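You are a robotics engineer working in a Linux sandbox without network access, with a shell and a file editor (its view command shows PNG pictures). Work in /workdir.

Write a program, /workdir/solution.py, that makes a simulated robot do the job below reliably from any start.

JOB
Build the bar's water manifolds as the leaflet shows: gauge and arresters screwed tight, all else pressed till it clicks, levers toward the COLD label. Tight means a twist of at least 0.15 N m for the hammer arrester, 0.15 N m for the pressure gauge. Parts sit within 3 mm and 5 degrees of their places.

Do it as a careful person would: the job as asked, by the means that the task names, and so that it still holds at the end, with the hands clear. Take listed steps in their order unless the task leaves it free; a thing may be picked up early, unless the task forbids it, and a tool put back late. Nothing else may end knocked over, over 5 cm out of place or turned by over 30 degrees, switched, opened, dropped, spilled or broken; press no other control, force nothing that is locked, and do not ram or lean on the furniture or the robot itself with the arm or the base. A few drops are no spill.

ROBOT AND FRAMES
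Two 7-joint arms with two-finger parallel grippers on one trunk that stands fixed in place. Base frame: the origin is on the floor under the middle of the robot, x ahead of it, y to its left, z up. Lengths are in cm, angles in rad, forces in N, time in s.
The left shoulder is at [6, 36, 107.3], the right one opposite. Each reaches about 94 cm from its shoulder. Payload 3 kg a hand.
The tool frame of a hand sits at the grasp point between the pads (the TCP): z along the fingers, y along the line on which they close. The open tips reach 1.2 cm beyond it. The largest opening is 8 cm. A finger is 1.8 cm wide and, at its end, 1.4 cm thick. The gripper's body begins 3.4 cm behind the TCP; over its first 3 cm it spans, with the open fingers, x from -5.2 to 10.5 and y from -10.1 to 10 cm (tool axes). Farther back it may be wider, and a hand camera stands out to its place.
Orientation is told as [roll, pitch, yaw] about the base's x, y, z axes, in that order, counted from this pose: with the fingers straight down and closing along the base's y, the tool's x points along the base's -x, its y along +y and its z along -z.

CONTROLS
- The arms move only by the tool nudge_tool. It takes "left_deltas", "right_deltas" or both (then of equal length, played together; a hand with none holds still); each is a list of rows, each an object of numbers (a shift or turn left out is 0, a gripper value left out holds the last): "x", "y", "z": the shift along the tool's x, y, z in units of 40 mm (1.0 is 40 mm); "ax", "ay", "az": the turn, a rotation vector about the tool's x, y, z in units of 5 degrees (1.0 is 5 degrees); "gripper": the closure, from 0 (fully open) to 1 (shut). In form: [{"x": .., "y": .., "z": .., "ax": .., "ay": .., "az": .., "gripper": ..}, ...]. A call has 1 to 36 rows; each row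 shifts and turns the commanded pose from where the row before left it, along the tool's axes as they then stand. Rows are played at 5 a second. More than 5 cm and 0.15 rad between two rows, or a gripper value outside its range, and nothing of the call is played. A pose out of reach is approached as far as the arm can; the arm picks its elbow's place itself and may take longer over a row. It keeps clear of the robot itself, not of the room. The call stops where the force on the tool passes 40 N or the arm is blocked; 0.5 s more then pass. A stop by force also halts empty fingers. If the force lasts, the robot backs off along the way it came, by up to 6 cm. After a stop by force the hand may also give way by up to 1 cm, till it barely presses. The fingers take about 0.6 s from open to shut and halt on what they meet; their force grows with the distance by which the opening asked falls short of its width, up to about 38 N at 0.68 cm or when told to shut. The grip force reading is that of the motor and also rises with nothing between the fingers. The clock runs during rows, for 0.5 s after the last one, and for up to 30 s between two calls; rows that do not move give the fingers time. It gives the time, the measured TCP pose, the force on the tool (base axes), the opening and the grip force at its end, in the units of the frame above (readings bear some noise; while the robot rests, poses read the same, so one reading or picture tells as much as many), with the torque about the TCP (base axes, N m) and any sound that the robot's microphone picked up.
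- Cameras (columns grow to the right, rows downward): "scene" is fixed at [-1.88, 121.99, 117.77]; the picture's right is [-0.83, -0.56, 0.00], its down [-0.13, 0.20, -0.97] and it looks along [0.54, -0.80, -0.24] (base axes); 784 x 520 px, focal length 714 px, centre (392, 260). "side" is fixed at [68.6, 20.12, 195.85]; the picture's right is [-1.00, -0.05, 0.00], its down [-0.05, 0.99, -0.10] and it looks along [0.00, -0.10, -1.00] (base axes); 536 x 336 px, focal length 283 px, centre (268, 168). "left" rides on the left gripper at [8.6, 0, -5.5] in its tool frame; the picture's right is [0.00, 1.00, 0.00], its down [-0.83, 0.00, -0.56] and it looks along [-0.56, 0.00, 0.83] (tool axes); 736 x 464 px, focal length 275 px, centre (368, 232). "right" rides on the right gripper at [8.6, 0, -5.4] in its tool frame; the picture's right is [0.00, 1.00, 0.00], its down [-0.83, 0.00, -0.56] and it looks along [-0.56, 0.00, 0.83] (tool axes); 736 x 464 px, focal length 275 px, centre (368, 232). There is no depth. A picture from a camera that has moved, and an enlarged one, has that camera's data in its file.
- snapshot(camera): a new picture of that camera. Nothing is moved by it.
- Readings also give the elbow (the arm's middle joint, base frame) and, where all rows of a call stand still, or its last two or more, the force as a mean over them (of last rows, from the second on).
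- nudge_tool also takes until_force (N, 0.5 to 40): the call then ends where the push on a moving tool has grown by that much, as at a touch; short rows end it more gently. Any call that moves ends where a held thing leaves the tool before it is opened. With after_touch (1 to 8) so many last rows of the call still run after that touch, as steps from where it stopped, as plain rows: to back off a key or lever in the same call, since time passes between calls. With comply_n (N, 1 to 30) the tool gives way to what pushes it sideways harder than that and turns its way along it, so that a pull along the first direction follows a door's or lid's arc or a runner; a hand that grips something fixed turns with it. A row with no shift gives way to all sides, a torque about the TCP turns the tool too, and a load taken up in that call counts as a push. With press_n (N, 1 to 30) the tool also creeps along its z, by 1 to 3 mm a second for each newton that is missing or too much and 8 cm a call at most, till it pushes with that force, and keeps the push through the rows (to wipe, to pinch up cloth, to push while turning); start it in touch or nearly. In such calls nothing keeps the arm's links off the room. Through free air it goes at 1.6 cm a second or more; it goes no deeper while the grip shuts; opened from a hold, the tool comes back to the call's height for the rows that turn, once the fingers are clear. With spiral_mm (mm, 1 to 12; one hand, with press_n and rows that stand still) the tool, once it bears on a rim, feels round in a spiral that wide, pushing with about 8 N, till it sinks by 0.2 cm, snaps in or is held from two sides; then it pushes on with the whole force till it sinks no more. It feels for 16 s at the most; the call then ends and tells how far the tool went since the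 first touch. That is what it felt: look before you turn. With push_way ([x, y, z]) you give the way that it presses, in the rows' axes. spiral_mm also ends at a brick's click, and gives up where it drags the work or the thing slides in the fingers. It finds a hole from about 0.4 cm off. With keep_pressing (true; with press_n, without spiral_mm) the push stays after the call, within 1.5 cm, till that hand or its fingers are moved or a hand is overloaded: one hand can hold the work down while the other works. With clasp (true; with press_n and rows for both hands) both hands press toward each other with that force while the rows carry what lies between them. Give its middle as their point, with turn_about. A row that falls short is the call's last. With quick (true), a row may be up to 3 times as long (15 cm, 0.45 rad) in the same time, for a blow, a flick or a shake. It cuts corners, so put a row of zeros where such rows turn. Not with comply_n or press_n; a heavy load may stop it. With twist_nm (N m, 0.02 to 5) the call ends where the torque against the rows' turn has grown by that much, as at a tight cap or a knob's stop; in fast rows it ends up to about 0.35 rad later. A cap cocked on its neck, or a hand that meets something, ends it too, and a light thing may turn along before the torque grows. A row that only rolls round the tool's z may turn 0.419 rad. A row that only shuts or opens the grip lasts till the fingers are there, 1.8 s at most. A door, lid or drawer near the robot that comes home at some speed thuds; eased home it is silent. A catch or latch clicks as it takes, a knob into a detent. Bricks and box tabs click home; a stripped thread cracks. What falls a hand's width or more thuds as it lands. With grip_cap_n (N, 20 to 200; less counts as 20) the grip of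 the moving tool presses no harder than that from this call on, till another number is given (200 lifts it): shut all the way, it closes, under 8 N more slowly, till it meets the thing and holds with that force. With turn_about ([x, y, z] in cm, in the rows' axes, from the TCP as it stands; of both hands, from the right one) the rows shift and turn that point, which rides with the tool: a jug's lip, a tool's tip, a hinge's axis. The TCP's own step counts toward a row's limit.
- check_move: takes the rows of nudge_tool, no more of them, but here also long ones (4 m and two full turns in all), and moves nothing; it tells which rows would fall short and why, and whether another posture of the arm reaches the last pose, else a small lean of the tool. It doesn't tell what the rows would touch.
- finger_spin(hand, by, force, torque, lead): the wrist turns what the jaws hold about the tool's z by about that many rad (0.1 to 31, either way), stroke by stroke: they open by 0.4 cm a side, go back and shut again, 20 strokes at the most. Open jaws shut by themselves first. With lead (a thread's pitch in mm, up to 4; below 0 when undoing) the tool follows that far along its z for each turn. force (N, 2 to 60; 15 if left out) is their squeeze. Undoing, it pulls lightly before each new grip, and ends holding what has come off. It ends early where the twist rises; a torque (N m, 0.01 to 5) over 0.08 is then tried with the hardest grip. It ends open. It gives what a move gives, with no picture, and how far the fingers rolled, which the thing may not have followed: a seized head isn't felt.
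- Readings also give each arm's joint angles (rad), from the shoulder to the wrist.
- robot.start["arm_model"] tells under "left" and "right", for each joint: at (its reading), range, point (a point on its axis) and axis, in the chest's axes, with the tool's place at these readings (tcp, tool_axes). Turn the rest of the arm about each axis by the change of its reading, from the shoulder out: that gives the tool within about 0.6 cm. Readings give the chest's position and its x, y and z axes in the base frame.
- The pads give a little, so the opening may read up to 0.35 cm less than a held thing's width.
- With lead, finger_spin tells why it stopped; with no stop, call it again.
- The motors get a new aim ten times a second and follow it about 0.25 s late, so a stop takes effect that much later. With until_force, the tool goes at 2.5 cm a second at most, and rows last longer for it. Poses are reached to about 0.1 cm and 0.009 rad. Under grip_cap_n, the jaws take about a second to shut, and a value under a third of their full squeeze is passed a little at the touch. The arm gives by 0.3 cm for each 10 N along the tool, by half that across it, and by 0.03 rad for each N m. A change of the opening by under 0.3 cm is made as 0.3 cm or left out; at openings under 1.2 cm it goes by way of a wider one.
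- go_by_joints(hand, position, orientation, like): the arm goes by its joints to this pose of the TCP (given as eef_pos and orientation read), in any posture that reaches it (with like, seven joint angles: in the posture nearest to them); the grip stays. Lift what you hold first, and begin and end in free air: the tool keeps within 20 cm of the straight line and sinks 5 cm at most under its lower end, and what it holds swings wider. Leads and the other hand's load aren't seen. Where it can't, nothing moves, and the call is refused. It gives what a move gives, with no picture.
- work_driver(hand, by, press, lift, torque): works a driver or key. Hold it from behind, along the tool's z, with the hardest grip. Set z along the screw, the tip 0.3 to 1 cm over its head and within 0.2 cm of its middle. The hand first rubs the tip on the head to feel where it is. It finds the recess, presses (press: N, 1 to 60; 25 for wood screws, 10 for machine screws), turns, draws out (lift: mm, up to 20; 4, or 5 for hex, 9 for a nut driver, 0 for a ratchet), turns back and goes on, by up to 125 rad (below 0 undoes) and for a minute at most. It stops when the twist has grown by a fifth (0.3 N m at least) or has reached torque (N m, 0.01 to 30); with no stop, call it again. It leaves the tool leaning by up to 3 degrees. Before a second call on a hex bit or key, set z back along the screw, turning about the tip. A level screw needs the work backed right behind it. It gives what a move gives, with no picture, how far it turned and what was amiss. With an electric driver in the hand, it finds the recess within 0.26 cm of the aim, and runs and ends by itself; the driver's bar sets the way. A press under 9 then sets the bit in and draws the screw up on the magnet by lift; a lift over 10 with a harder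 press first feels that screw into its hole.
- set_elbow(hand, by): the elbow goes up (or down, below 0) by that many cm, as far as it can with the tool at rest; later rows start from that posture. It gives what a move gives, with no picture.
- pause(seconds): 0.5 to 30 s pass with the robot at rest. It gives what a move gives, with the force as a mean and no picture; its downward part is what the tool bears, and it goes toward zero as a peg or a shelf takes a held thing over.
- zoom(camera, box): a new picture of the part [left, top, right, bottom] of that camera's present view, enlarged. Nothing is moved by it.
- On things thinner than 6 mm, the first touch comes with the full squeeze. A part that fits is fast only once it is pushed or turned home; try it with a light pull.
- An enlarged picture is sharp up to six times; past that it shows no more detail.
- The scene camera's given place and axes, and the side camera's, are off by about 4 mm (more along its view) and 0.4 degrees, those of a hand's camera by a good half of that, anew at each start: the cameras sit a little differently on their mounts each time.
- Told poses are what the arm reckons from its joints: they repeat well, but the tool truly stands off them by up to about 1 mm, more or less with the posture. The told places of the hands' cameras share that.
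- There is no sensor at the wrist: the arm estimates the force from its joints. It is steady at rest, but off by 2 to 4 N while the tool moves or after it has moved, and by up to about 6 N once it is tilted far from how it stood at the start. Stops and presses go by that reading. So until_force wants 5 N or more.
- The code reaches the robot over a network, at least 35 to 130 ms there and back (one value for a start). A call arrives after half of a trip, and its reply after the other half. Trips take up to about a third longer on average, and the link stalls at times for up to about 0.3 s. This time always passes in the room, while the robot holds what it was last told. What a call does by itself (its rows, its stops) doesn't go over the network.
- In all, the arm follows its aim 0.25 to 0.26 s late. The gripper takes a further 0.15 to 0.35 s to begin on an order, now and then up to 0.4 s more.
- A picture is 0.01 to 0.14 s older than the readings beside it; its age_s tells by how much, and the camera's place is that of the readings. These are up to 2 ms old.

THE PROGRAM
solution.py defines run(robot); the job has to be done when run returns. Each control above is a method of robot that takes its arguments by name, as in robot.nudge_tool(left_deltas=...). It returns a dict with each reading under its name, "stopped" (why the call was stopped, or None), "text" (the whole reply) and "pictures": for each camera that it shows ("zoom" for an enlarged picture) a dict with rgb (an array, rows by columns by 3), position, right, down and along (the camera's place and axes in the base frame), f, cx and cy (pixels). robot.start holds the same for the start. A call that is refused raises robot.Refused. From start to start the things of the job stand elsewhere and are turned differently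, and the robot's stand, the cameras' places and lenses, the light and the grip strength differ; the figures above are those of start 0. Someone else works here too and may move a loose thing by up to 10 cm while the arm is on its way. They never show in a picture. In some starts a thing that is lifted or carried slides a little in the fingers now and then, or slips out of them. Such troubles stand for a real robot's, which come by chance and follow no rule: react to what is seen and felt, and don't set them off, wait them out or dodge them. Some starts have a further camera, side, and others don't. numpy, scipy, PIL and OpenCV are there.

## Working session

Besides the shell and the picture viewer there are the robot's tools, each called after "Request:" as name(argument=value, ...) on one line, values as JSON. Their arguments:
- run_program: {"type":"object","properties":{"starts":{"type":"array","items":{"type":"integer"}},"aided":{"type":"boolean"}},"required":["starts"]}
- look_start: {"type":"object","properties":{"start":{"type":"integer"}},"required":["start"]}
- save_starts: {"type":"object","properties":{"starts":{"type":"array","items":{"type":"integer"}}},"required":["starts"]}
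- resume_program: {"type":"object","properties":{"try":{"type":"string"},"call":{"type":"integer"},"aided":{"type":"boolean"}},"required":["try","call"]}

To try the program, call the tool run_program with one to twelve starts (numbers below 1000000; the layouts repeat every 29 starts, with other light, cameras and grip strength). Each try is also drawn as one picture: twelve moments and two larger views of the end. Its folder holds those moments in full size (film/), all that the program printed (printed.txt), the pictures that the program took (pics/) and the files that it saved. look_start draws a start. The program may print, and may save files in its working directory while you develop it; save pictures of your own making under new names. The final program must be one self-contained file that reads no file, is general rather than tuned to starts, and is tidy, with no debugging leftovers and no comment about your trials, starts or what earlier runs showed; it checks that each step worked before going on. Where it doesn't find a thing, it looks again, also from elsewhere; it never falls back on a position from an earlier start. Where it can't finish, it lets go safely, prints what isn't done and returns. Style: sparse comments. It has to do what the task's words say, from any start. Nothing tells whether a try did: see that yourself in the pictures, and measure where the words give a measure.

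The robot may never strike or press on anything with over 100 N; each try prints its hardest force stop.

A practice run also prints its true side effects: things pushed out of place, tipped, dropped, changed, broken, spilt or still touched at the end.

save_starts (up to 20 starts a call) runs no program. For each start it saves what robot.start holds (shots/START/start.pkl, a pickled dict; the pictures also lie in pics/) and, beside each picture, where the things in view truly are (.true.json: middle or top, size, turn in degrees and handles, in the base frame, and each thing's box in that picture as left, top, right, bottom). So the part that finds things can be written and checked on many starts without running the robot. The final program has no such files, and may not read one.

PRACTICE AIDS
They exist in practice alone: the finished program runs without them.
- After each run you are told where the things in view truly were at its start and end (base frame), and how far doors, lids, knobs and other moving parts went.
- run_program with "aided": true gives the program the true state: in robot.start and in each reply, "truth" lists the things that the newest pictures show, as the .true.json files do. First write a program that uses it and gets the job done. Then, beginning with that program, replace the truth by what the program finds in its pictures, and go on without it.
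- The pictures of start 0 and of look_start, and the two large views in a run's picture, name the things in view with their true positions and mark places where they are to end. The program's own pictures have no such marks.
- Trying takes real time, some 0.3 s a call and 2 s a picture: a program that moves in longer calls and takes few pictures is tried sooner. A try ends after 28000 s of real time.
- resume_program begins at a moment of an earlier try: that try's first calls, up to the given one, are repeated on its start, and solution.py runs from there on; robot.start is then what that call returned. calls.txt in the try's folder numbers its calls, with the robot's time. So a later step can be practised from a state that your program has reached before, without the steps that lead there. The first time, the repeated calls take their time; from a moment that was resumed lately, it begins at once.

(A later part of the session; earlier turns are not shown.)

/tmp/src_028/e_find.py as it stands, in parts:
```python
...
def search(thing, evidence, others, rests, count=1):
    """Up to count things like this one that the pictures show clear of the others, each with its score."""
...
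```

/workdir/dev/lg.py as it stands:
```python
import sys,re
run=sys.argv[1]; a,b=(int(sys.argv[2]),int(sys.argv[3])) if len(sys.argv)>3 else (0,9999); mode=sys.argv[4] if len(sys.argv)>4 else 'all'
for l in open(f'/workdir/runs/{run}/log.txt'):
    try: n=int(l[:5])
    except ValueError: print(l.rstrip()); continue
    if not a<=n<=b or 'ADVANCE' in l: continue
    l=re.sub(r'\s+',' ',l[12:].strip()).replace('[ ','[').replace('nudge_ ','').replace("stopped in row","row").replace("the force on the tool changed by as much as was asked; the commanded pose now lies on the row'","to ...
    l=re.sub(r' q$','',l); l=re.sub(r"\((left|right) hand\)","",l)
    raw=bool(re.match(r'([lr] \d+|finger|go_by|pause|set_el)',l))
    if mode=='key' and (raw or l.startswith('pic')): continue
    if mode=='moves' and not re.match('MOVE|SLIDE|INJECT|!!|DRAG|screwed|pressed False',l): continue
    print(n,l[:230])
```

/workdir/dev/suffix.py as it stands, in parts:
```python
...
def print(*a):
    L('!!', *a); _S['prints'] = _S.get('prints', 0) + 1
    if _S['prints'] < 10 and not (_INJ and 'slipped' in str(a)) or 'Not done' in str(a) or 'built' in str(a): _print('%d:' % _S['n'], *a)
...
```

```bash
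cd /workdir && cat > /tmp/q.py <<'E'
import glob,re,numpy as np
Q=[]
for f in sorted(glob.glob('runs/0[23]*/log.txt')):
    if f<'runs/025': continue
    last=''
    for l in open(f):
        if 'MOVE' in l: last=re.sub(r'\s+',' ',l[12:].strip())
        x=re.search(r' q \[(.*?)\]',l)
        if x:
            q=np.array(x[1].split(),float); Q.append(q)
            if (abs(q[4])>1.5 or q[5]<0.05) and not ('start53' in f or 'start49' in f): print(f.split('/')[1],l[:5],q,re.search(r'\[.*?\]',l[20:])[0],last[:90])
Q=np.array(Q); print(len(Q), np.percentile(Q[:,5],[1,5,10,25,50]))
E
python /tmp/q.py | awk '!s[$1 $NF $(NF-1) $(NF-2)]++' | cut -c1-200 | tail -40
```

```text
029_start35  338  [ 0.21  0.4   0.16  2.36 -1.79  0.61 -0.61] [55.02, 20.56, 80.72] MOVE left hot valve [57.99 22.02 75.18] -> [53.81 16.19 77.05] lean 42>48 skew 0 cost 4.9
029_start36  215  [ 0.92  1.08 -0.21  1.25 -1.31 -0.09  1.47] [57.79, 27.44, 81.86] MOVE right hot valve [49.81 23.84 75.18] -> [58.14 27.76 77.05] lean 42>48 skew 0 cost 4.2
029_start36  292  [ 0.75  1.27  0.77  1.07 -1.6   1.31 -1.15] [46.96, 31.46, 80.59] MOVE right hot valve [50.25 30.5 75.18] -> [56.14 29.76 77.05] lean 42>48 skew 0 cost 5.0
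029_start36  319  [ 0.23  0.31 -0.18  2.75  0.62 -0.21 -0.01] [47.45, 42.38, 80.33] MOVE left cold valve [50.03 43.67 75.18] -> [55.93 36.26 77.05] lean 18>72 skew 0 cost 5.9
029_start39   85  [-0.7   0.64  0.52  2.5  -0.99 -0.32 -3.31] [54.52, 27.22, 80.73] MOVE left cold valve [56.39 24.48 75.18] -> [56.07 30.26 77.05] lean 36>54 skew 0 cost 5.1
029_start39  190  [-1.11  0.6   0.79  2.36  0.83  0.   -1.76] [57.19, 53.82, 80.66] MOVE left cold valve [60.1 52.26 75.18] -> [60.14 48.24 77.05] lean 30>60 skew 0 cost 4.5
029_start40  358  [ 0.02  0.73 -0.47  2.12 -0.79 -0.42 -2.28] [66.95, 53.32, 80.76] MOVE left hot valve [70.05 54.02 75.18] -> [58.07 34.26 77.05] lean 36>54 skew 0 cost 4.9
030_start33  122  [-0.08  0.56  0.57  2.47  0.93 -0.09 -1.71] [48.78, -16.63, 75.5] MOVE right arrester [ 49.85 -14.46 75.28] -> [ 64. -42. 74.] lean 18>72 skew 0 cost 5.5
030_start33  204  [-0.25  0.64  0.25  2.17  0.21 -0.18 -0.44] [69.47, 38.05, 80.79] MOVE left hot valve [72.62 37.38 75.18] -> [64.24 36.14 77.05] lean 30>60 skew 0 cost 4.0
030_start33  594  [ 0.12  0.57 -0.2   2.39 -0.31 -0.2  -2.3 ] [60.61, -38.14, 77.41] MOVE right hot stub [ 92.67 -16.3 74.87] -> [ 60.19 -37.8 74.87] lean 21>21 skew 0 cost 12
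030_start42   47  [-0.3   0.67  0.34  2.1   0.4  -0.11 -0.76] [71.08, 36.94, 80.93] MOVE left hot manifold [74.65 38.47 75.8 ] -> [79.2 38. 74. ] lean 30>60 skew 0 cost 4.4
030_start42  134  [-0.27  0.76  0.47  2.13  0.08  0.02 -0.94] [65.41, -21.72, 75.72] MOVE right arrester [ 65.68 -21.42 75.28] -> [ 66. -36. 74.] lean 24>66 skew 0 cost 4.6
030_start42  166  [-0.27  0.67  0.11  2.   -1.68  0.23 -1.18] [66.78, -41.36, 77.28] MOVE right arrester [ 70.36 -25.44 75.28] -> [ 64.43 -39.94 75.28] lean 30>30 skew 0 cost 
030_start44   62  [ 0.35  0.78 -0.57  2.05 -0.73 -0.31 -2.06] [71.65, 40.99, 80.91] MOVE left hot manifold [74.01 44.02 75.8 ] -> [70.8 42. 74. ] lean 36>54 skew 0 cost 5.3
030_start44  153  [ 1.12  1.24 -0.49  1.16 -0.76 -0.21  1.22] [57.69, -31.71, 82.17] MOVE left arrester [ 57.01 -26.09 75.28] -> [ 58. -32. 74.] lean 36>54 skew 0 cost 4.1
030_start44  179  [-0.68  0.83  0.89  2.23 -1.6   1.2  -0.48] [55.68, 32.89, 75.71] MOVE left hot valve [56.82 36.06 75.18] -> [56. 38.27 77.05] lean 36>54 skew 0 cost 3.7
030_start45  116  [-0.3   0.37  0.06  2.58  0.18 -0.12 -0.19] [53.46, -49.26, 80.68] MOVE right arrester [ 55.93 -49.96 75.28] -> [ 64. -50. 74.] lean 18>72 skew 0 cost 5.0
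030_start45  335  [ 0.18  0.63 -0.19  2.18 -0.38 -0.21  0.45] [68.81, 32.23, 80.71] MOVE left cold valve [72.01 31.96 75.18] -> [60. 30.27 77.05] lean 30>60 skew 0 cost 4.3
030_start46   55  [ 1.54  1.22 -1.02  1.91 -0.33 -0.17  1.58] [63.91, -5.22, 81.08] MOVE left hot manifold [80.89 30.62 75.8 ] -> [64. -5.2 74. ] lean 36>54 skew 0 cost 7.6
030_start46  164  [ 0.83  0.55 -0.78  2.38 -1.04  0.04  1.96] [58.26, 32.48, 80.65] MOVE left cold valve [60.79 34.48 75.18] -> [70.27 30. 77.05] lean 30>60 skew 0 cost 4.5
030_start46  201  [ 0.55  0.95 -0.33  1.73 -0.2   0.04  0.77] [76.21, 17.61, 75.68] MOVE left hot valve [79.43 17.79 75.18] -> [74.26 27.93 77.05] lean 30>60 skew 0 cost 4.8
030_start46  342  [ 0.14  0.62  0.04  2.22 -0.11 -0.22  0.02] [66.92, 23.13, 80.63] MOVE left cold valve [70.04 22.01 75.18] -> [63.86 16.24 77.05] lean 30>60 skew 0 cost 6.0
030_start46  477  [-0.33  0.74  0.24  1.94 -0.76 -0.14 -2.82] [75.25, -34.29, 83.1] MOVE right hot stub [ 93.65 -36.03 79.2 ] -> [ 76. -34. 74.] lean 36>36 skew 0 cost 2.8
030_start47   56  [-0.04  0.71  0.01  2.09 -0.1  -0.07  0.07] [70.06, 36.65, 77.33] MOVE left hot manifold [93.17 25.85 75.8 ] -> [72.8 38.49 75.8 ] lean 24>24 skew 0 cost 10
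030_start47  252  [ 0.97  1.08 -0.23  1.25 -1.25 -0.07  1.46] [55.81, 29.42, 81.9] MOVE right hot valve [52.95 32.27 75.18] -> [56.14 29.76 77.05] lean 42>48 skew 0 cost 3.8
030_start48  118  [-0.31  0.42  0.68  2.46  1.47 -0.02 -2.1 ] [50.96, 23.08, 80.6] MOVE left hot valve [52.53 20.31 75.18] -> [64.24 42.14 77.05] lean 24>66 skew 0 cost 4.9
030_start48  339  [-0.02  0.77 -0.13  1.73 -1.76 -0.07 -1.33] [74.56, 35.66, 80.79] MOVE left cold valve [77.78 35.7 75.18] -> [56.07 42.26 77.05] lean 36>54 skew 0 cost 4.4
030_start48  369  [-0.2   0.46  0.25  2.5   0.16 -0.22 -0.34] [58.86, 33.92, 80.73] MOVE left hot valve [61.91 33.12 75.18] -> [56. 28.27 77.05] lean 24>66 skew 0 cost 5.2
030_start52   40  [-0.55  0.68  0.23  2.1  -1.07 -0.02 -2.46] [65.94, 45.91, 78.25] MOVE left gauge [82.77 1.9 76.25] -> [66. 46. 74.] lean 24>24 skew 0 cost 2.9
030_start52  117  [-0.14  0.56  0.57  2.5   0.56 -0.06 -1.66] [49.04, -15.9, 75.72] MOVE right hot manifold [ 47.23 -12.68 75.57] -> [ 73.09 -48.83 74. ] lean 18>72 skew 0 co
030_start52  272  [-0.69  0.37  0.45  2.43  1.69  0.18 -2.39] [51.45, 49.59, 80.65] MOVE left cold valve [54.27 48.02 75.18] -> [56.14 48.24 77.05] lean 30>60 skew 0 cost 4.4
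030_start52  315  [-1.28  0.67  0.63  2.52 -0.98 -0.27 -3.43] [52.7, 48.88, 80.83] MOVE left cold valve [55.33 47.2 75.18] -> [56. 48.27 77.05] lean 36>54 skew 0 cost 4.9
030_start52  407  [-0.23  1.09  0.29  1.33 -1.53  0.65 -1.26] [84.1, 40.28, 75.73] MOVE left hot valve [86.62 42.33 75.18] -> [62. 38.27 77.05] lean 42>48 skew 0 cost 3.7
030_start52  419  [-0.05  0.52 -0.18  2.23 -1.14 -0.04  1.28] [62.89, 41.13, 80.78] MOVE left hot valve [65.75 42.36 75.18] -> [60.19 33.81 77.05] lean 24>66 skew 0 cost 4.5
030_start54  189  [ 0.39  0.73 -0.92  2.23 -1.37 -0.27  2.06] [57.04, 56.95, 80.55] MOVE left cold valve [59.35 59.31 75.18] -> [58.14 54.24 77.05] lean 30>60 skew 0 cost 4.4
030_start55  214  [ 0.59  0.6  -0.34  2.25 -1.   -0.19 -2.04] [58.07, -14.13, 78.53] MOVE right gauge [ 85.13 -11.1 76.25] -> [ 58. -14. 74.] lean 24>24 skew 0 cost 2.2
030_start55  236  [ 0.17  0.54 -0.27  2.31 -0.5  -0.11  0.72] [63.94, 37.99, 80.64] MOVE left cold valve [67.04 38.42 75.18] -> [60.19 38.19 77.05] lean 24>66 skew 0 cost 4.7
030_start55  264  [ 0.29  0.51 -0.63  2.45 -0.92 -0.24  1.18] [56.34, 46.77, 80.67] MOVE left hot valve [59.35 47.94 75.18] -> [60.19 44.19 77.05] lean 24>66 skew 0 cost 4.6
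030_start55  357  [-0.84  0.68  0.34  2.25 -0.58 -0.3  -3.22] [63.12, 56.0, 80.67] MOVE left cold valve [66.47 55.51 75.18] -> [56.07 40.26 77.05] lean 36>54 skew 0 cost 4.8
5548 [-0.57    0.1935  0.457   0.6     0.85  ]
```

```bash
cd /workdir && python dev/lg.py 030_start33 318 348 all | grep -v "^[0-9]* pic" | sed -E 's/q \[[^]]*\]//; s/.push_way.: \[[^]]*\]//' | cut -c1-150; python dev/lg.py 030_start44 370 386 all | grep -v "^[0-9]* pic" | sed -E 's/q \[[^]]*\]//; s/.push_way.: \[[^]]*\]//' | cut -c1-150
```

```text
318 l 1 [63.98, 48.27, 80.21] F [0.7, 0.4, -1.3] w 2.49
319 l 1 [63.97, 48.3, 80.87] F [1.3, 0.3, -2.1] w 2.49
320 l 26 [65.8, 2.91, 89.52] F [0.9, 0.8, -1.1] w 2.49 
321 in hand 0.84x124 [0.14 0.01 0.03] [0.28 0.07 1.24] TRUE [0.19 -0.01 0.02] tilt 0/0
321 locate board [1.09] [61.56 2.01 77.6 ] moved [-0. 0.01 0. ] 0.0 TRUE [0.08 0.02 0.05] tilt 0/0
322 l 5 {uf: 10} [66.1, 2.87, 88.24] F [1.1, 1.4, -0.6] w 2.49
323 l 17 {uf: 6} [66.12, 2.84, 87.72] F [0.4, -0.1, -1.3] w 2.49  STOP row 6 : touchs line, as far along as th
323 lower: height 1.89
324 l 3 {'press_n': 9, 'spiral_mm': 4, } [66.11, 2.8, 86.44] F [-0.5, -1.0, 1.2] w 2.49 q {'the left tool went since the first touch': [-0.02, -0.05, 
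324 entered: height 0.61 off [0.05 -0.01]
325 l 5 {'press_n': 16, } [66.12, 2.78, 86.32] F [-5.3, 1.9, 15.4] w 2.49
326 l 5 {'press_n': 22, } [66.15, 2.76, 86.27] F [-6.9, 2.7, 20.6] w 2.49
327 l 5 {'press_n': 28, } [66.2, 2.74, 86.25] F [-8.4, 4.5, 28.1] w 2.49
327 ON TOP
328 l 1 [66.19, 2.75, 86.24] F [-0.4, -0.6, 0.8] w 4.0
329 l 4 [66.01, 2.88, 88.24] F [-0.4, 0.4, -0.5] w 4.0
330 l 2 [66.0, 2.77, 89.68] F [0.3, 0.1, -0.6] w 4.0
331 l 1 [66.0, 2.78, 89.66] F [0.3, 0.2, -0.6] w 0.0
332 l 22 [66.2, 2.76, 88.08] F [-0.3, -0.3, 4.4] w 0.9  STOP row 21 : the force on the tool passed its limit at 42 N (the readings are from after the 
333 l 2 [65.99, 2.82, 89.68] F [-0.2, 0.1, -0.3] w 0.0
334 l 13 [66.16, 2.63, 87.96] F [-2.5, 1.8, 2.5] w 0.0  STOP row 13 : the force on the tool passed its limit at 50 N (the readings are from after the 
335 l 2 [66.05, 2.86, 89.71] F [1.9, -0.1, -0.3] w 0.0
336 l 9 [66.27, 2.8, 87.89] F [-2.5, 1.7, 2.5] w 0.0  STOP row 9 : the force on the tool passed its limit at 47 N (the readings are from after the sto
337 l 2 [65.98, 2.73, 89.71] F [0.0, -0.1, -0.7] w 0.0
338 l 1 [65.97, 2.73, 89.67] F [-0.3, 0.1, -0.7] w 4.0
339 l 8 {uf: 9} [66.11, 2.86, 86.31] F [-0.5, 2.7, 0.2] w 4.0
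340 l 1 [66.12, 2.87, 86.32] F [-0.5, 2.8, 0.2] w 2.46 q HEARD snap
340 pressed True height 0.49
341 l 1 [66.12, 2.87, 86.32] F [-0.5, 2.6, 0.1] w 3.95
342 l 3 [66.03, 2.8, 90.82] F [0.2, 0.5, -1.2] w 3.95
342 MOVE left hot valve [57.54 27.8 75.18] -> [63.87 29.77 75.25] lean 0>0 skew 0 cost 5.8
343 l 13 [55.02, 29.42, 80.47] F [1.0, 0.7, 0.0] w 7.95 
344 locate hot valve [1.06] [57.54 27.74 75.18] moved [0.01 -0.06 0. ] 0.5 TRUE [0.04 -0. 0. ] tilt 90/90
345 l 4 [55.2, 29.39, 79.33] F [0.6, 0.7, 1.4] w 3.95
346 l 9 {uf: 9} [55.23, 29.37, 75.36] F [0.2, 0.6, 0.6] w 3.95 
347 l 1 [55.23, 29.39, 75.37] F [0.4, 0.9, 0.8] w 2.38
348 l 1 [55.23, 29.41, 76.11] F [0.5, 0.1, -1.9] w 2.38
370 l 1 [63.91, 28.28, 80.93] F [-0.3, -1.5, -2.8] w 2.52
371 l 20 [69.02, -3.29, 89.29] F [-0.7, -1.2, -1.5] w 2.52 
372 in hand 0.83x111 [-0. -0.04 0. ] [0.58 -0.02 0.67] TRUE [0.06 0.03 -0.07] tilt 0/1
372 locate board [1.22] [63.5 0.08 77.93] moved [0.02 -0. 0. ] 0.1 TRUE [-0. 0.07 0.05] tilt 0/0
373 l 5 {uf: 10} [69.15, -3.28, 88.29] F [-0.4, -1.3, -1.1] w 2.52
374 l 17 {uf: 6} [69.06, -3.28, 86.82] F [0.9, -2.1, -6.4] w 2.52  STOP row 11 : touchs line, as far along as t
374 lower: height 1.02
374 entered: height 1.02 off [-0.04 0. ]
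375 l 5 {'press_n': 16, } [69.17, -3.33, 86.28] F [-4.1, 2.9, 13.3] w 2.52
376 l 5 {'press_n': 22, } [69.25, -3.35, 86.21] F [-6.4, 4.1, 20.6] w 2.52
377 l 5 {'press_n': 28, } [69.3, -3.36, 86.19] F [-7.3, 4.3, 26.8] w 2.52
377 ON TOP
378 l 1 [69.29, -3.36, 86.2] F [0.5, -0.9, 0.0] w 4.0
379 l 4 [69.01, -3.22, 87.88] F [-0.4, -0.5, -1.1] w 4.0
380 l 2 [69.1, -3.29, 89.69] F [-0.4, -1.0, -1.9] w 4.0
381 l 1 [69.1, -3.29, 89.7] F [-0.4, -1.0, -1.8] w 0.0
382 l 22 [69.22, -3.36, 88.04] F [-0.4, -0.6, 2.0] w 0.0  STOP row 21 : the force on the tool passed its limit at 43 N (the readings are from after th
383 l 2 [69.12, -3.26, 89.68] F [-0.6, -0.7, -1.1] w 0.0
384 l 13 [69.16, -3.37, 87.95] F [0.2, -0.1, 0.3] w 0.0  HEARD snap STOP row 13 : the force on the tool passed its limit at 80 N (the readings are fro
385 l 2 [69.1, -3.36, 89.73] F [0.6, -0.5, -0.1] w 0.0
385 pressed True height 3.93
386 l 3 [69.13, -3.34, 94.09] F [0.0, -0.9, -1.2] w 0.0
386 MOVE right hot stub [77.72 -24.61 79.2 ] -> [69.09 -3.32 84.4 ] lean 0>0 skew 0 cost 0.0
```

```bash
cd /workdir; wc -l src/*.py; cat src/f_robot.py
```

```text
  135 src/a_geo.py
   46 src/b_arm.py
  158 src/c_fit.py
   91 src/d_parts.py
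  290 src/e_find.py
   90 src/f_robot.py
  517 src/g_plan.py
  261 src/h_rig.py
  390 src/i_job.py
 1978 total
class Trouble(Exception):
    """A step went wrong and can be tried again."""


class Stuck(Trouble):
    """As things seem to stand, no step can be tried."""


def tool(p, yaw=0.0, pitch=0.0, roll=0.0):
    return pose(p, rot(Z * yaw) @ rot(Y * pitch) @ rot(X * roll) @ DOWN)


def steps(way, length, angle):
    """The way's poses after the first, with more put in between so that no step is too long."""
    out = []
    for A, B in zip(way, way[1:]):
        d, a = gap(A, B)
        n = int(max(1, np.ceil(d / length), np.ceil(a / angle)))
        out += [between(A, B, (i + 1) / n) for i in range(n)]
    return out


class Hand:
    def __init__(self, robot, name):
        self.robot, self.name, self.side = robot, name, 1 if name == "left" else -1
        self.shoulder = np.add(robot.start["arm_model"][name]["point"][0], robot.start["chest position"])
        self.mount, self.heard, self.load, self.held, self.girth = np.eye(4), "", None, np.eye(4), 0
        self.read(robot.start)
        self.aim, self.camera = self.pose, inv(self.pose) @ View(robot.start["pictures"][name]).told
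        self.parking = tool((62, 64 * self.side, 107))

    def read(self, reply):
        def get(key):
            return np.array(reply[f"{self.name}_{key}"], float)

        self.pose = pose(get("eef_pos"), Rotation.from_euler("xyz", get("orientation")).as_matrix() @ DOWN)
        self.force, self.torque, self.joints = get("force"), get("torque"), get("joint angles")
        self.width, self.stopped, self.text = float(get("width")), reply["stopped"], reply["text"]
        self.heard += str(reply.get("heard", ""))

    def call(self, control, **arguments):
        try:
            reply = getattr(self.robot, control)(hand=self.name, **arguments)
        except self.robot.Refused as refusal:
            raise Trouble(f"{control} was refused: {refusal}") from refusal
        self.read(reply)
        self.aim = self.pose
        return reply

    def spin(self, by, **options):
        return abs(self.call("finger_spin", by=by, force=25, **options).get("fingers rolled", 0))

    def play(self, rows, **options):
        self.read(self.robot.nudge_tool(**{self.name + "_deltas": rows}, **options))

    def follow(self, way, length=4.5, angle=0.14, width=None, **options):
        """Moves the tool through the poses; tells whether it got through without a stop."""
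        poses = [self.aim] + steps([self.aim, *way], length, angle)
        rows = []
        for A, B in zip(poses, poses[1:]):
            D = inv(A) @ B
            values = np.r_[D[:3, 3] / 4, rotvec(D[:3, :3]) / (5 * DEG)]
            rows.append(dict(zip(("x", "y", "z", "ax", "ay", "az"), values.tolist())))
        if width is not None:
            rows[0]["gripper"] = 1 - width / 8
        for i in range(0, len(rows), 36):
            self.play(rows[i:i + 36], **options)
            self.aim = poses[min(i + 36, len(rows))]
            d, a = gap(self.aim, self.pose)
            self.aim = between(self.aim, self.pose, 1 if self.stopped or d > 0.4 or a > 0.03 else 0.5)
            if self.stopped:
                return False
        return True

    def hold_still(self, rows, **options):
        self.play([{"x": 0.0}] * rows, **options)
        self.aim = self.pose

    def grip(self, width):
        self.play([{"gripper": 1 - width / 8}])
        self.aim = self.pose

    def rise(self, height, length=1.5):
        return self.follow([shifted(self.aim, Z * height)], length)

    def view(self):
        view = View(self.robot.snapshot(camera=self.name)["pictures"][self.name], self.mount)
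        self.aim = self.pose = view.told @ inv(self.camera)
        view.hiders = [(finger_solids(self.width), self.pose)]
        return view
```

```bash
cd /workdir; cat src/h_rig.py
```

```text
SURVEY = (62, 40, 0, 15), (55, 14, 0, 20), (80, 16, -180, 30), (82, 46, -180, 30)
BENCH_BOX = (38, -72), (108, 82)
STOCK = ("gauge", 1), ("arrester", 2), ("cold valve", 3), ("hot valve", 3)
# These look the same the other way round, but fit only one way.
FLIPS = {"cold valve": turn(Y * np.pi), "hot valve": turn(Y * np.pi), "cold manifold": turn(Z * np.pi)}
SURE = 0.7


def rests_of(thing, heights=(0,)):
    rests = RESTS[thing.family][:2 if thing.family == "valve" else 3]
    return [pose(Z * (BENCH + height)) @ rest for height in heights for rest in rests]


def aligned(thing, T):
    """Of the poses in which the thing looks the same, the one nearest to T."""
    if thing.family in ROUND:
        R = thing.T[:3, :3].T @ T[:3, :3]
        return thing.T @ turn(Z * np.arctan2(R[1, 0] - R[0, 1], R[0, 0] + R[1, 1]))
    return min(thing.T, thing.T @ FLIPS.get(thing.kind, np.eye(4)), key=lambda other: gap(other, T)[1])


class Rig:
    """The two hands and what they have seen of the bench."""

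    def __init__(self, robot):
        self.hands = [Hand(robot, name) for name in ("left", "right")]
        self.things, self.lost, self.strays = [], set(), set()

    def others(self, thing):
        return [t for t in self.things if t is not thing]

    def outline(self, hand, width):
        load = [apply(hand.held, hand.load.probes)] if hand.load else []
        return np.vstack([BODY, finger_points([width])[0], *load])

    def check_load(self, hand):
        part = hand.load
        if part and hand.width < hand.girth - 0.7:
            self.unload(hand)
            part.T = shifted(part.T, Z * (BENCH - apply(part.T, part.cloud)[:, 2].min()))
            self.lost.add(part)
            raise Trouble(f"the {part.kind} slipped out of the {hand.name} hand")

    def unload(self, hand):
        hand.load.T = hand.pose @ hand.held
        self.things.append(hand.load)
        hand.load = None

    def travel(self, hand, goal):
        for other in self.hands:
            if other is not hand and not near(other.pose, other.parking, 5, 180):
                self.move(other, other.parking)
        self.move(hand, goal)

    def unwind(self, hand, ground, points):
        """Brings the arm into its plain posture, high above the bench."""
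        spot = np.array([60, 40 * hand.side, 110])
        if hand.pose[2, 3] < 106:
            above = pose(np.r_[(hand.aim[:2, 3] + spot[:2]) / 2, 110], hand.aim[:3, :3])
            hand.follow(path(hand, above, ground, points))
            self.check_load(hand)
        for place in (spot, hand.parking[:3, 3], (66, 18 * hand.side, 108)) if hand.pose[2, 3] > 101 else ():
            like = postures(tool(place)[None], hand.shoulder, hand.side)[1][0]
            with suppress(Trouble):
                hand.call("go_by_joints", position=list(map(float, place)), orientation=[0.0] * 3, like=like.tolist())
                break
        self.check_load(hand)

    def move(self, hand, goal):
        """Takes the hand to the goal, open unless it bears a load."""
        def wound_up():
            return np.abs(hand.joints[[0, 2]]).sum() > 3.3 and not hand.load and goal is not hand.parking

        ground, points = Ground(self.things), self.outline(hand, hand.width if hand.load else 8)
        for attempt in range(3):
            if attempt == 2 or wound_up():
                self.unwind(hand, ground, points)
            if near(hand.aim, goal, 2.5, 12):
                hand.follow([goal, goal], width=None if hand.load else 8)
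            elif hand.load:
                corners = detour(hand, hand.load, hand.aim[:2, 3], goal[:2, 3], self.things, self.area)
                hand.follow(path(hand, goal, ground, points, corners if attempt == 0 else ()), 3.2)
            else:
                hand.follow(path(hand, goal, ground, points), width=8)
            self.check_load(hand)
            if near(hand.pose, goal, 0.7, 3) and (attempt or not wound_up()):
                return
            if "force" in (hand.stopped or ""):
                raise Trouble(f"the {hand.name} hand met something on its way")
        raise Trouble(f"the {hand.name} hand did not get there")

    def park(self):
        for hand in self.hands:
            self.move(hand, hand.parking)

    def viewpoints(self, hand, point, distance, count):
        """Up to count tool poses, well apart, from which the hand's camera looks at the point."""
        ground, tools, extra = Ground(self.things), [], []
        for yaw, pitch, farther in product(SPINS[::2], (0, 15, 30), (0, 6, 12)):
            T = tool((0, 0, 0), yaw, pitch * DEG)
            tools.append(shifted(T, point - apply(T @ hand.camera, Z * (distance + farther))))
            extra.append(farther / 8)
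        tools, chosen = np.array(tools), []
        cost = rate(hand, tools, 8, ground, ground) + extra
        cost[ground.room(apply_each(tools, self.outline(hand, 8)), 3.5) < 3] = np.inf
        while len(chosen) < count and cost.min() < 3:
            chosen.append(tools[cost.argmin()])
            cost[tools[:, :2, 0] @ unit(chosen[-1][:2, 0]) > 0.25] = np.inf
        return sorted(chosen, key=lambda T: wrap(hand.side * spread(T)[6] + 1))

    def overlook(self, hand, goals):
        views = []
        for goal in goals:
            try:
                self.travel(hand, goal)
            except Trouble as trouble:
                print(trouble)
            views.append(hand.view())
        return views

    def far_views(self, hand, aside=0):
        return self.overlook(hand, [tool((x - aside / 2, (y + aside) * hand.side, 104 + abs(aside) / 3),
                                         yaw * hand.side * DEG, pitch * DEG) for x, y, yaw, pitch in SURVEY])

    def find(self, kind, count, views, least):
        """Adds that many things of the kind from the views (a list for each hand), looking again if need be."""
        thing = Thing(kind)
        for aside in 8, -8, None:
            found = search(thing, self.evidence, self.things, rests_of(thing), count)
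            if len(found) == count and found[-1][1] > least:
                self.things += [t for t, _ in found]
                return
            if aside:
                for hand, own in zip(self.hands, views):
                    own += self.far_views(hand, aside)
                self.evidence = Evidence(views[0] + views[1], *BENCH_BOX, 0.4)
        raise Trouble(f"did not find the {kind}")

    def survey(self):
        far = [self.far_views(hand) for hand in self.hands]
        self.evidence = Evidence(far[0] + far[1], *BENCH_BOX, 0.4)
        for kind in "leaflet", "board", "cold manifold", "hot manifold", "full rack":
            self.find(kind, 1, far, 0.45)
        self.leaflet, self.board, cold = self.things[:3]
        cold.T = min(cold.T, cold.T @ FLIPS[cold.kind], key=lambda T: T[1, 0])
        close = {hand: self.overlook(hand, self.viewpoints(hand, self.board.middle(), 24, 3)) for hand in self.hands[::-1]}
        mounts = calibrate([own + close[hand] for hand, own in zip(self.hands, far)], self.things[1:])
        for hand, mount in zip(self.hands, mounts):
            hand.mount = mount
        self.rack = Thing("rack", self.things.pop().T)
        self.things += [self.rack] + [Thing("cold stub" if paint == BLUE else "hot stub", self.rack.T @ at)
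                                      for paint, at in HOLES]
        self.evidence = Evidence(far[0] + far[1], *BENCH_BOX, 0.4)
        for kind, count in STOCK:
            self.find(kind, count, far, SURE)
        self.area = inner_area(np.vstack([self.evidence.bare_bench(), *(t.middle()[:2] for t in self.things)]))

    def rediscover(self, thing, views, others, radius):
        """Seeks the thing near its last place: (the thing as found, its score, whether it lies off the bench)."""
        span = radius + np.ptp(thing.cloud, axis=0).max() / 2
        lo, hi = np.maximum(thing.middle()[:2] - span, BENCH_BOX[0]), np.minimum(thing.middle()[:2] + span, BENCH_BOX[1])
        found = [(*f, False) for f in search(thing, Evidence(views, lo, hi, 0.4), others, rests_of(thing))]
        if len(views) < 2 or thing is self.board:
            return [f for f in found if abs(abs(f[0].T[2, 2]) - abs(thing.T[2, 2])) < 0.5 and f[1] > 0.85]
        bench = ndimage.binary_dilation(self.area, iterations=10).reshape(-1)
        surprises = [Surprise(view, others, lambda points: bench[Ground.index(points)]) for view in views]
        found += [(*f, True) for f in hunt(thing, surprises, others, lo, hi)]

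        def merit(t, score, stray):
            support = [s.support(t.kind, t.T[None])[0] for s in surprises]
            return score + 0.5 * np.sum(np.sort(support)[-2:]) - 0.12 * stray

        return sorted((f for f in found if f[1] > SURE), key=lambda f: -merit(*f))

    def locate(self, thing, views, radius):
        """Brings the thing's pose up to date from the views, or counts it as lost."""
        others = [t for t in self.others(thing) if t not in self.lost]
        found = [(*settle(thing, views, others), thing in self.strays)]
        if found[0][1] < SURE or thing in self.lost:
            found = self.rediscover(thing, views, others, radius) + found
        best, score, stray = found[0]
        angle = lever_turn(best, views, others) if thing.family == "valve" and abs(best.T[2, 2]) > 0.9 else 0
        if angle:
            best, score = settle(best.at(best.T @ turn(Z * angle)), views, others)
        if score < SURE - 0.15 * (thing not in self.lost):
            self.lost.add(thing)
        else:
            self.lost.discard(thing)
            (self.strays.add if stray else self.strays.discard)(thing)
            thing.T = aligned(best, thing.T)

    def measure(self, hand, view):
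        """Finds how the load sits between the fingers."""
        def in_hand(T, x):
            return hand.pose @ nudged(np.eye(4), x) @ inv(hand.pose) @ T

        def attempt(tilt, sag, reach, sigma):
            guess = shifted(hand.pose @ turn(Y * tilt) @ hand.held, -Z * sag)
            return fit_thing(part.at(guess), [view], self.things, sigma, reach, in_hand)

        part = hand.load
        plumb = part.family != "manifold" and min(-hand.pose[2, 2], abs(hand.held[2, 2])) > 0.99
        shift, give = (0.12, 0.001) if part.kind == "arrester" else (0.05, 0.005)
        T, share, count = attempt(0, 0, 0.5, (shift, 0.03, 0.012, 0.01, give, 0.02))
        slips = [(0, 0, 0.035, 0.65), (-0.3, 0, 0.035, 0.65), (0.3, 0, 0.035, 0.65)]
        if plumb:
            slips = [(0, 0, 0.001, 0.65)] + [(tilt, 0, 0.035, 0.36) for tilt in (0, -0.3, 0.3)]
        slips[1:1] = [(0, sag, slips[0][2], 0.5) for sag in (1.2, 2.4, -1.2)]
        for tilt, sag, give, enough in slips + [(tilt, 0, 0.035, slips[-1][3] - 0.1) for tilt in (-0.6, 0.6)]:
            if share < enough:
                slid = attempt(tilt, sag, 1.2, (0.12, 0.03, 0.3, 0.01, give, 0.02))
                if slid[1] > max(share, 0.45) and slid[1] * slid[2] > 1.22 * share * count + 3:
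                    T, share, count = slid
        if share < 0.3:
            raise Trouble(f"the {part.kind} does not sit in the {hand.name} hand as it should")
        hand.held = inv(hand.pose) @ T
        if part.family == "valve" and abs(hand.held[2, 2]) > 0.95:
            angle = lever_turn(part.at(T), [view], self.things)
            if abs(angle) > 15 * DEG:
                hand.held = hand.held @ turn(Z * angle)
                raise Trouble(f"the {part.kind}'s lever is not where it should be")
        view.hiders.append((part.solids, T))

    def review(self, views, focus=None):
        """Checks the thing in focus, and whatever else the views show."""
        for thing in sorted(self.things, key=lambda t: t is focus):
            if thing not in (self.leaflet, self.rack) and (thing is focus or thing not in self.lost):
                likely, seen = agreement(thing, views, self.others(thing))
                if thing is focus or (seen > 0.4 * len(views) and likely < 0.3):
                    self.locate(thing, views, 12)

    def observe(self, hand, focus=None):
        view = hand.view()
        if hand.load:
            self.measure(hand, view)
        self.review([view], focus)
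        if focus in self.lost:
            raise Trouble(f"the {focus.kind} is not where it was")

    def close_views(self, thing):
        views, point = [], np.r_[thing.middle()[:2], BENCH + 1]
        for hand in sorted(self.hands, key=lambda h: distances(h, point)):
            if len(views) < 2:
                views += self.overlook(hand, self.viewpoints(hand, point, 26, 3))
        return views

    def seek(self):
        """Looks for what is lost: around its last place, around the board, then all over the bench."""
        for _ in range(8):
            for thing in sorted(self.lost, key=self.things.index)[:1]:
                views, before = [], thing.middle()
                for radius, look in ((18, lambda: self.close_views(thing)), (40, lambda: self.close_views(self.board)),
                                     (150, lambda: sum(map(self.far_views, self.hands), []))):
                    if thing in self.lost:
                        views += look()
                        self.locate(thing, views, radius)
                        self.review(views)
                if thing in self.lost:
                    raise Stuck(f"the {thing.kind} is nowhere to be seen")
                if thing in self.strays and np.linalg.norm(thing.middle() - before) > 12:
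                    self.lost.add(thing)
```

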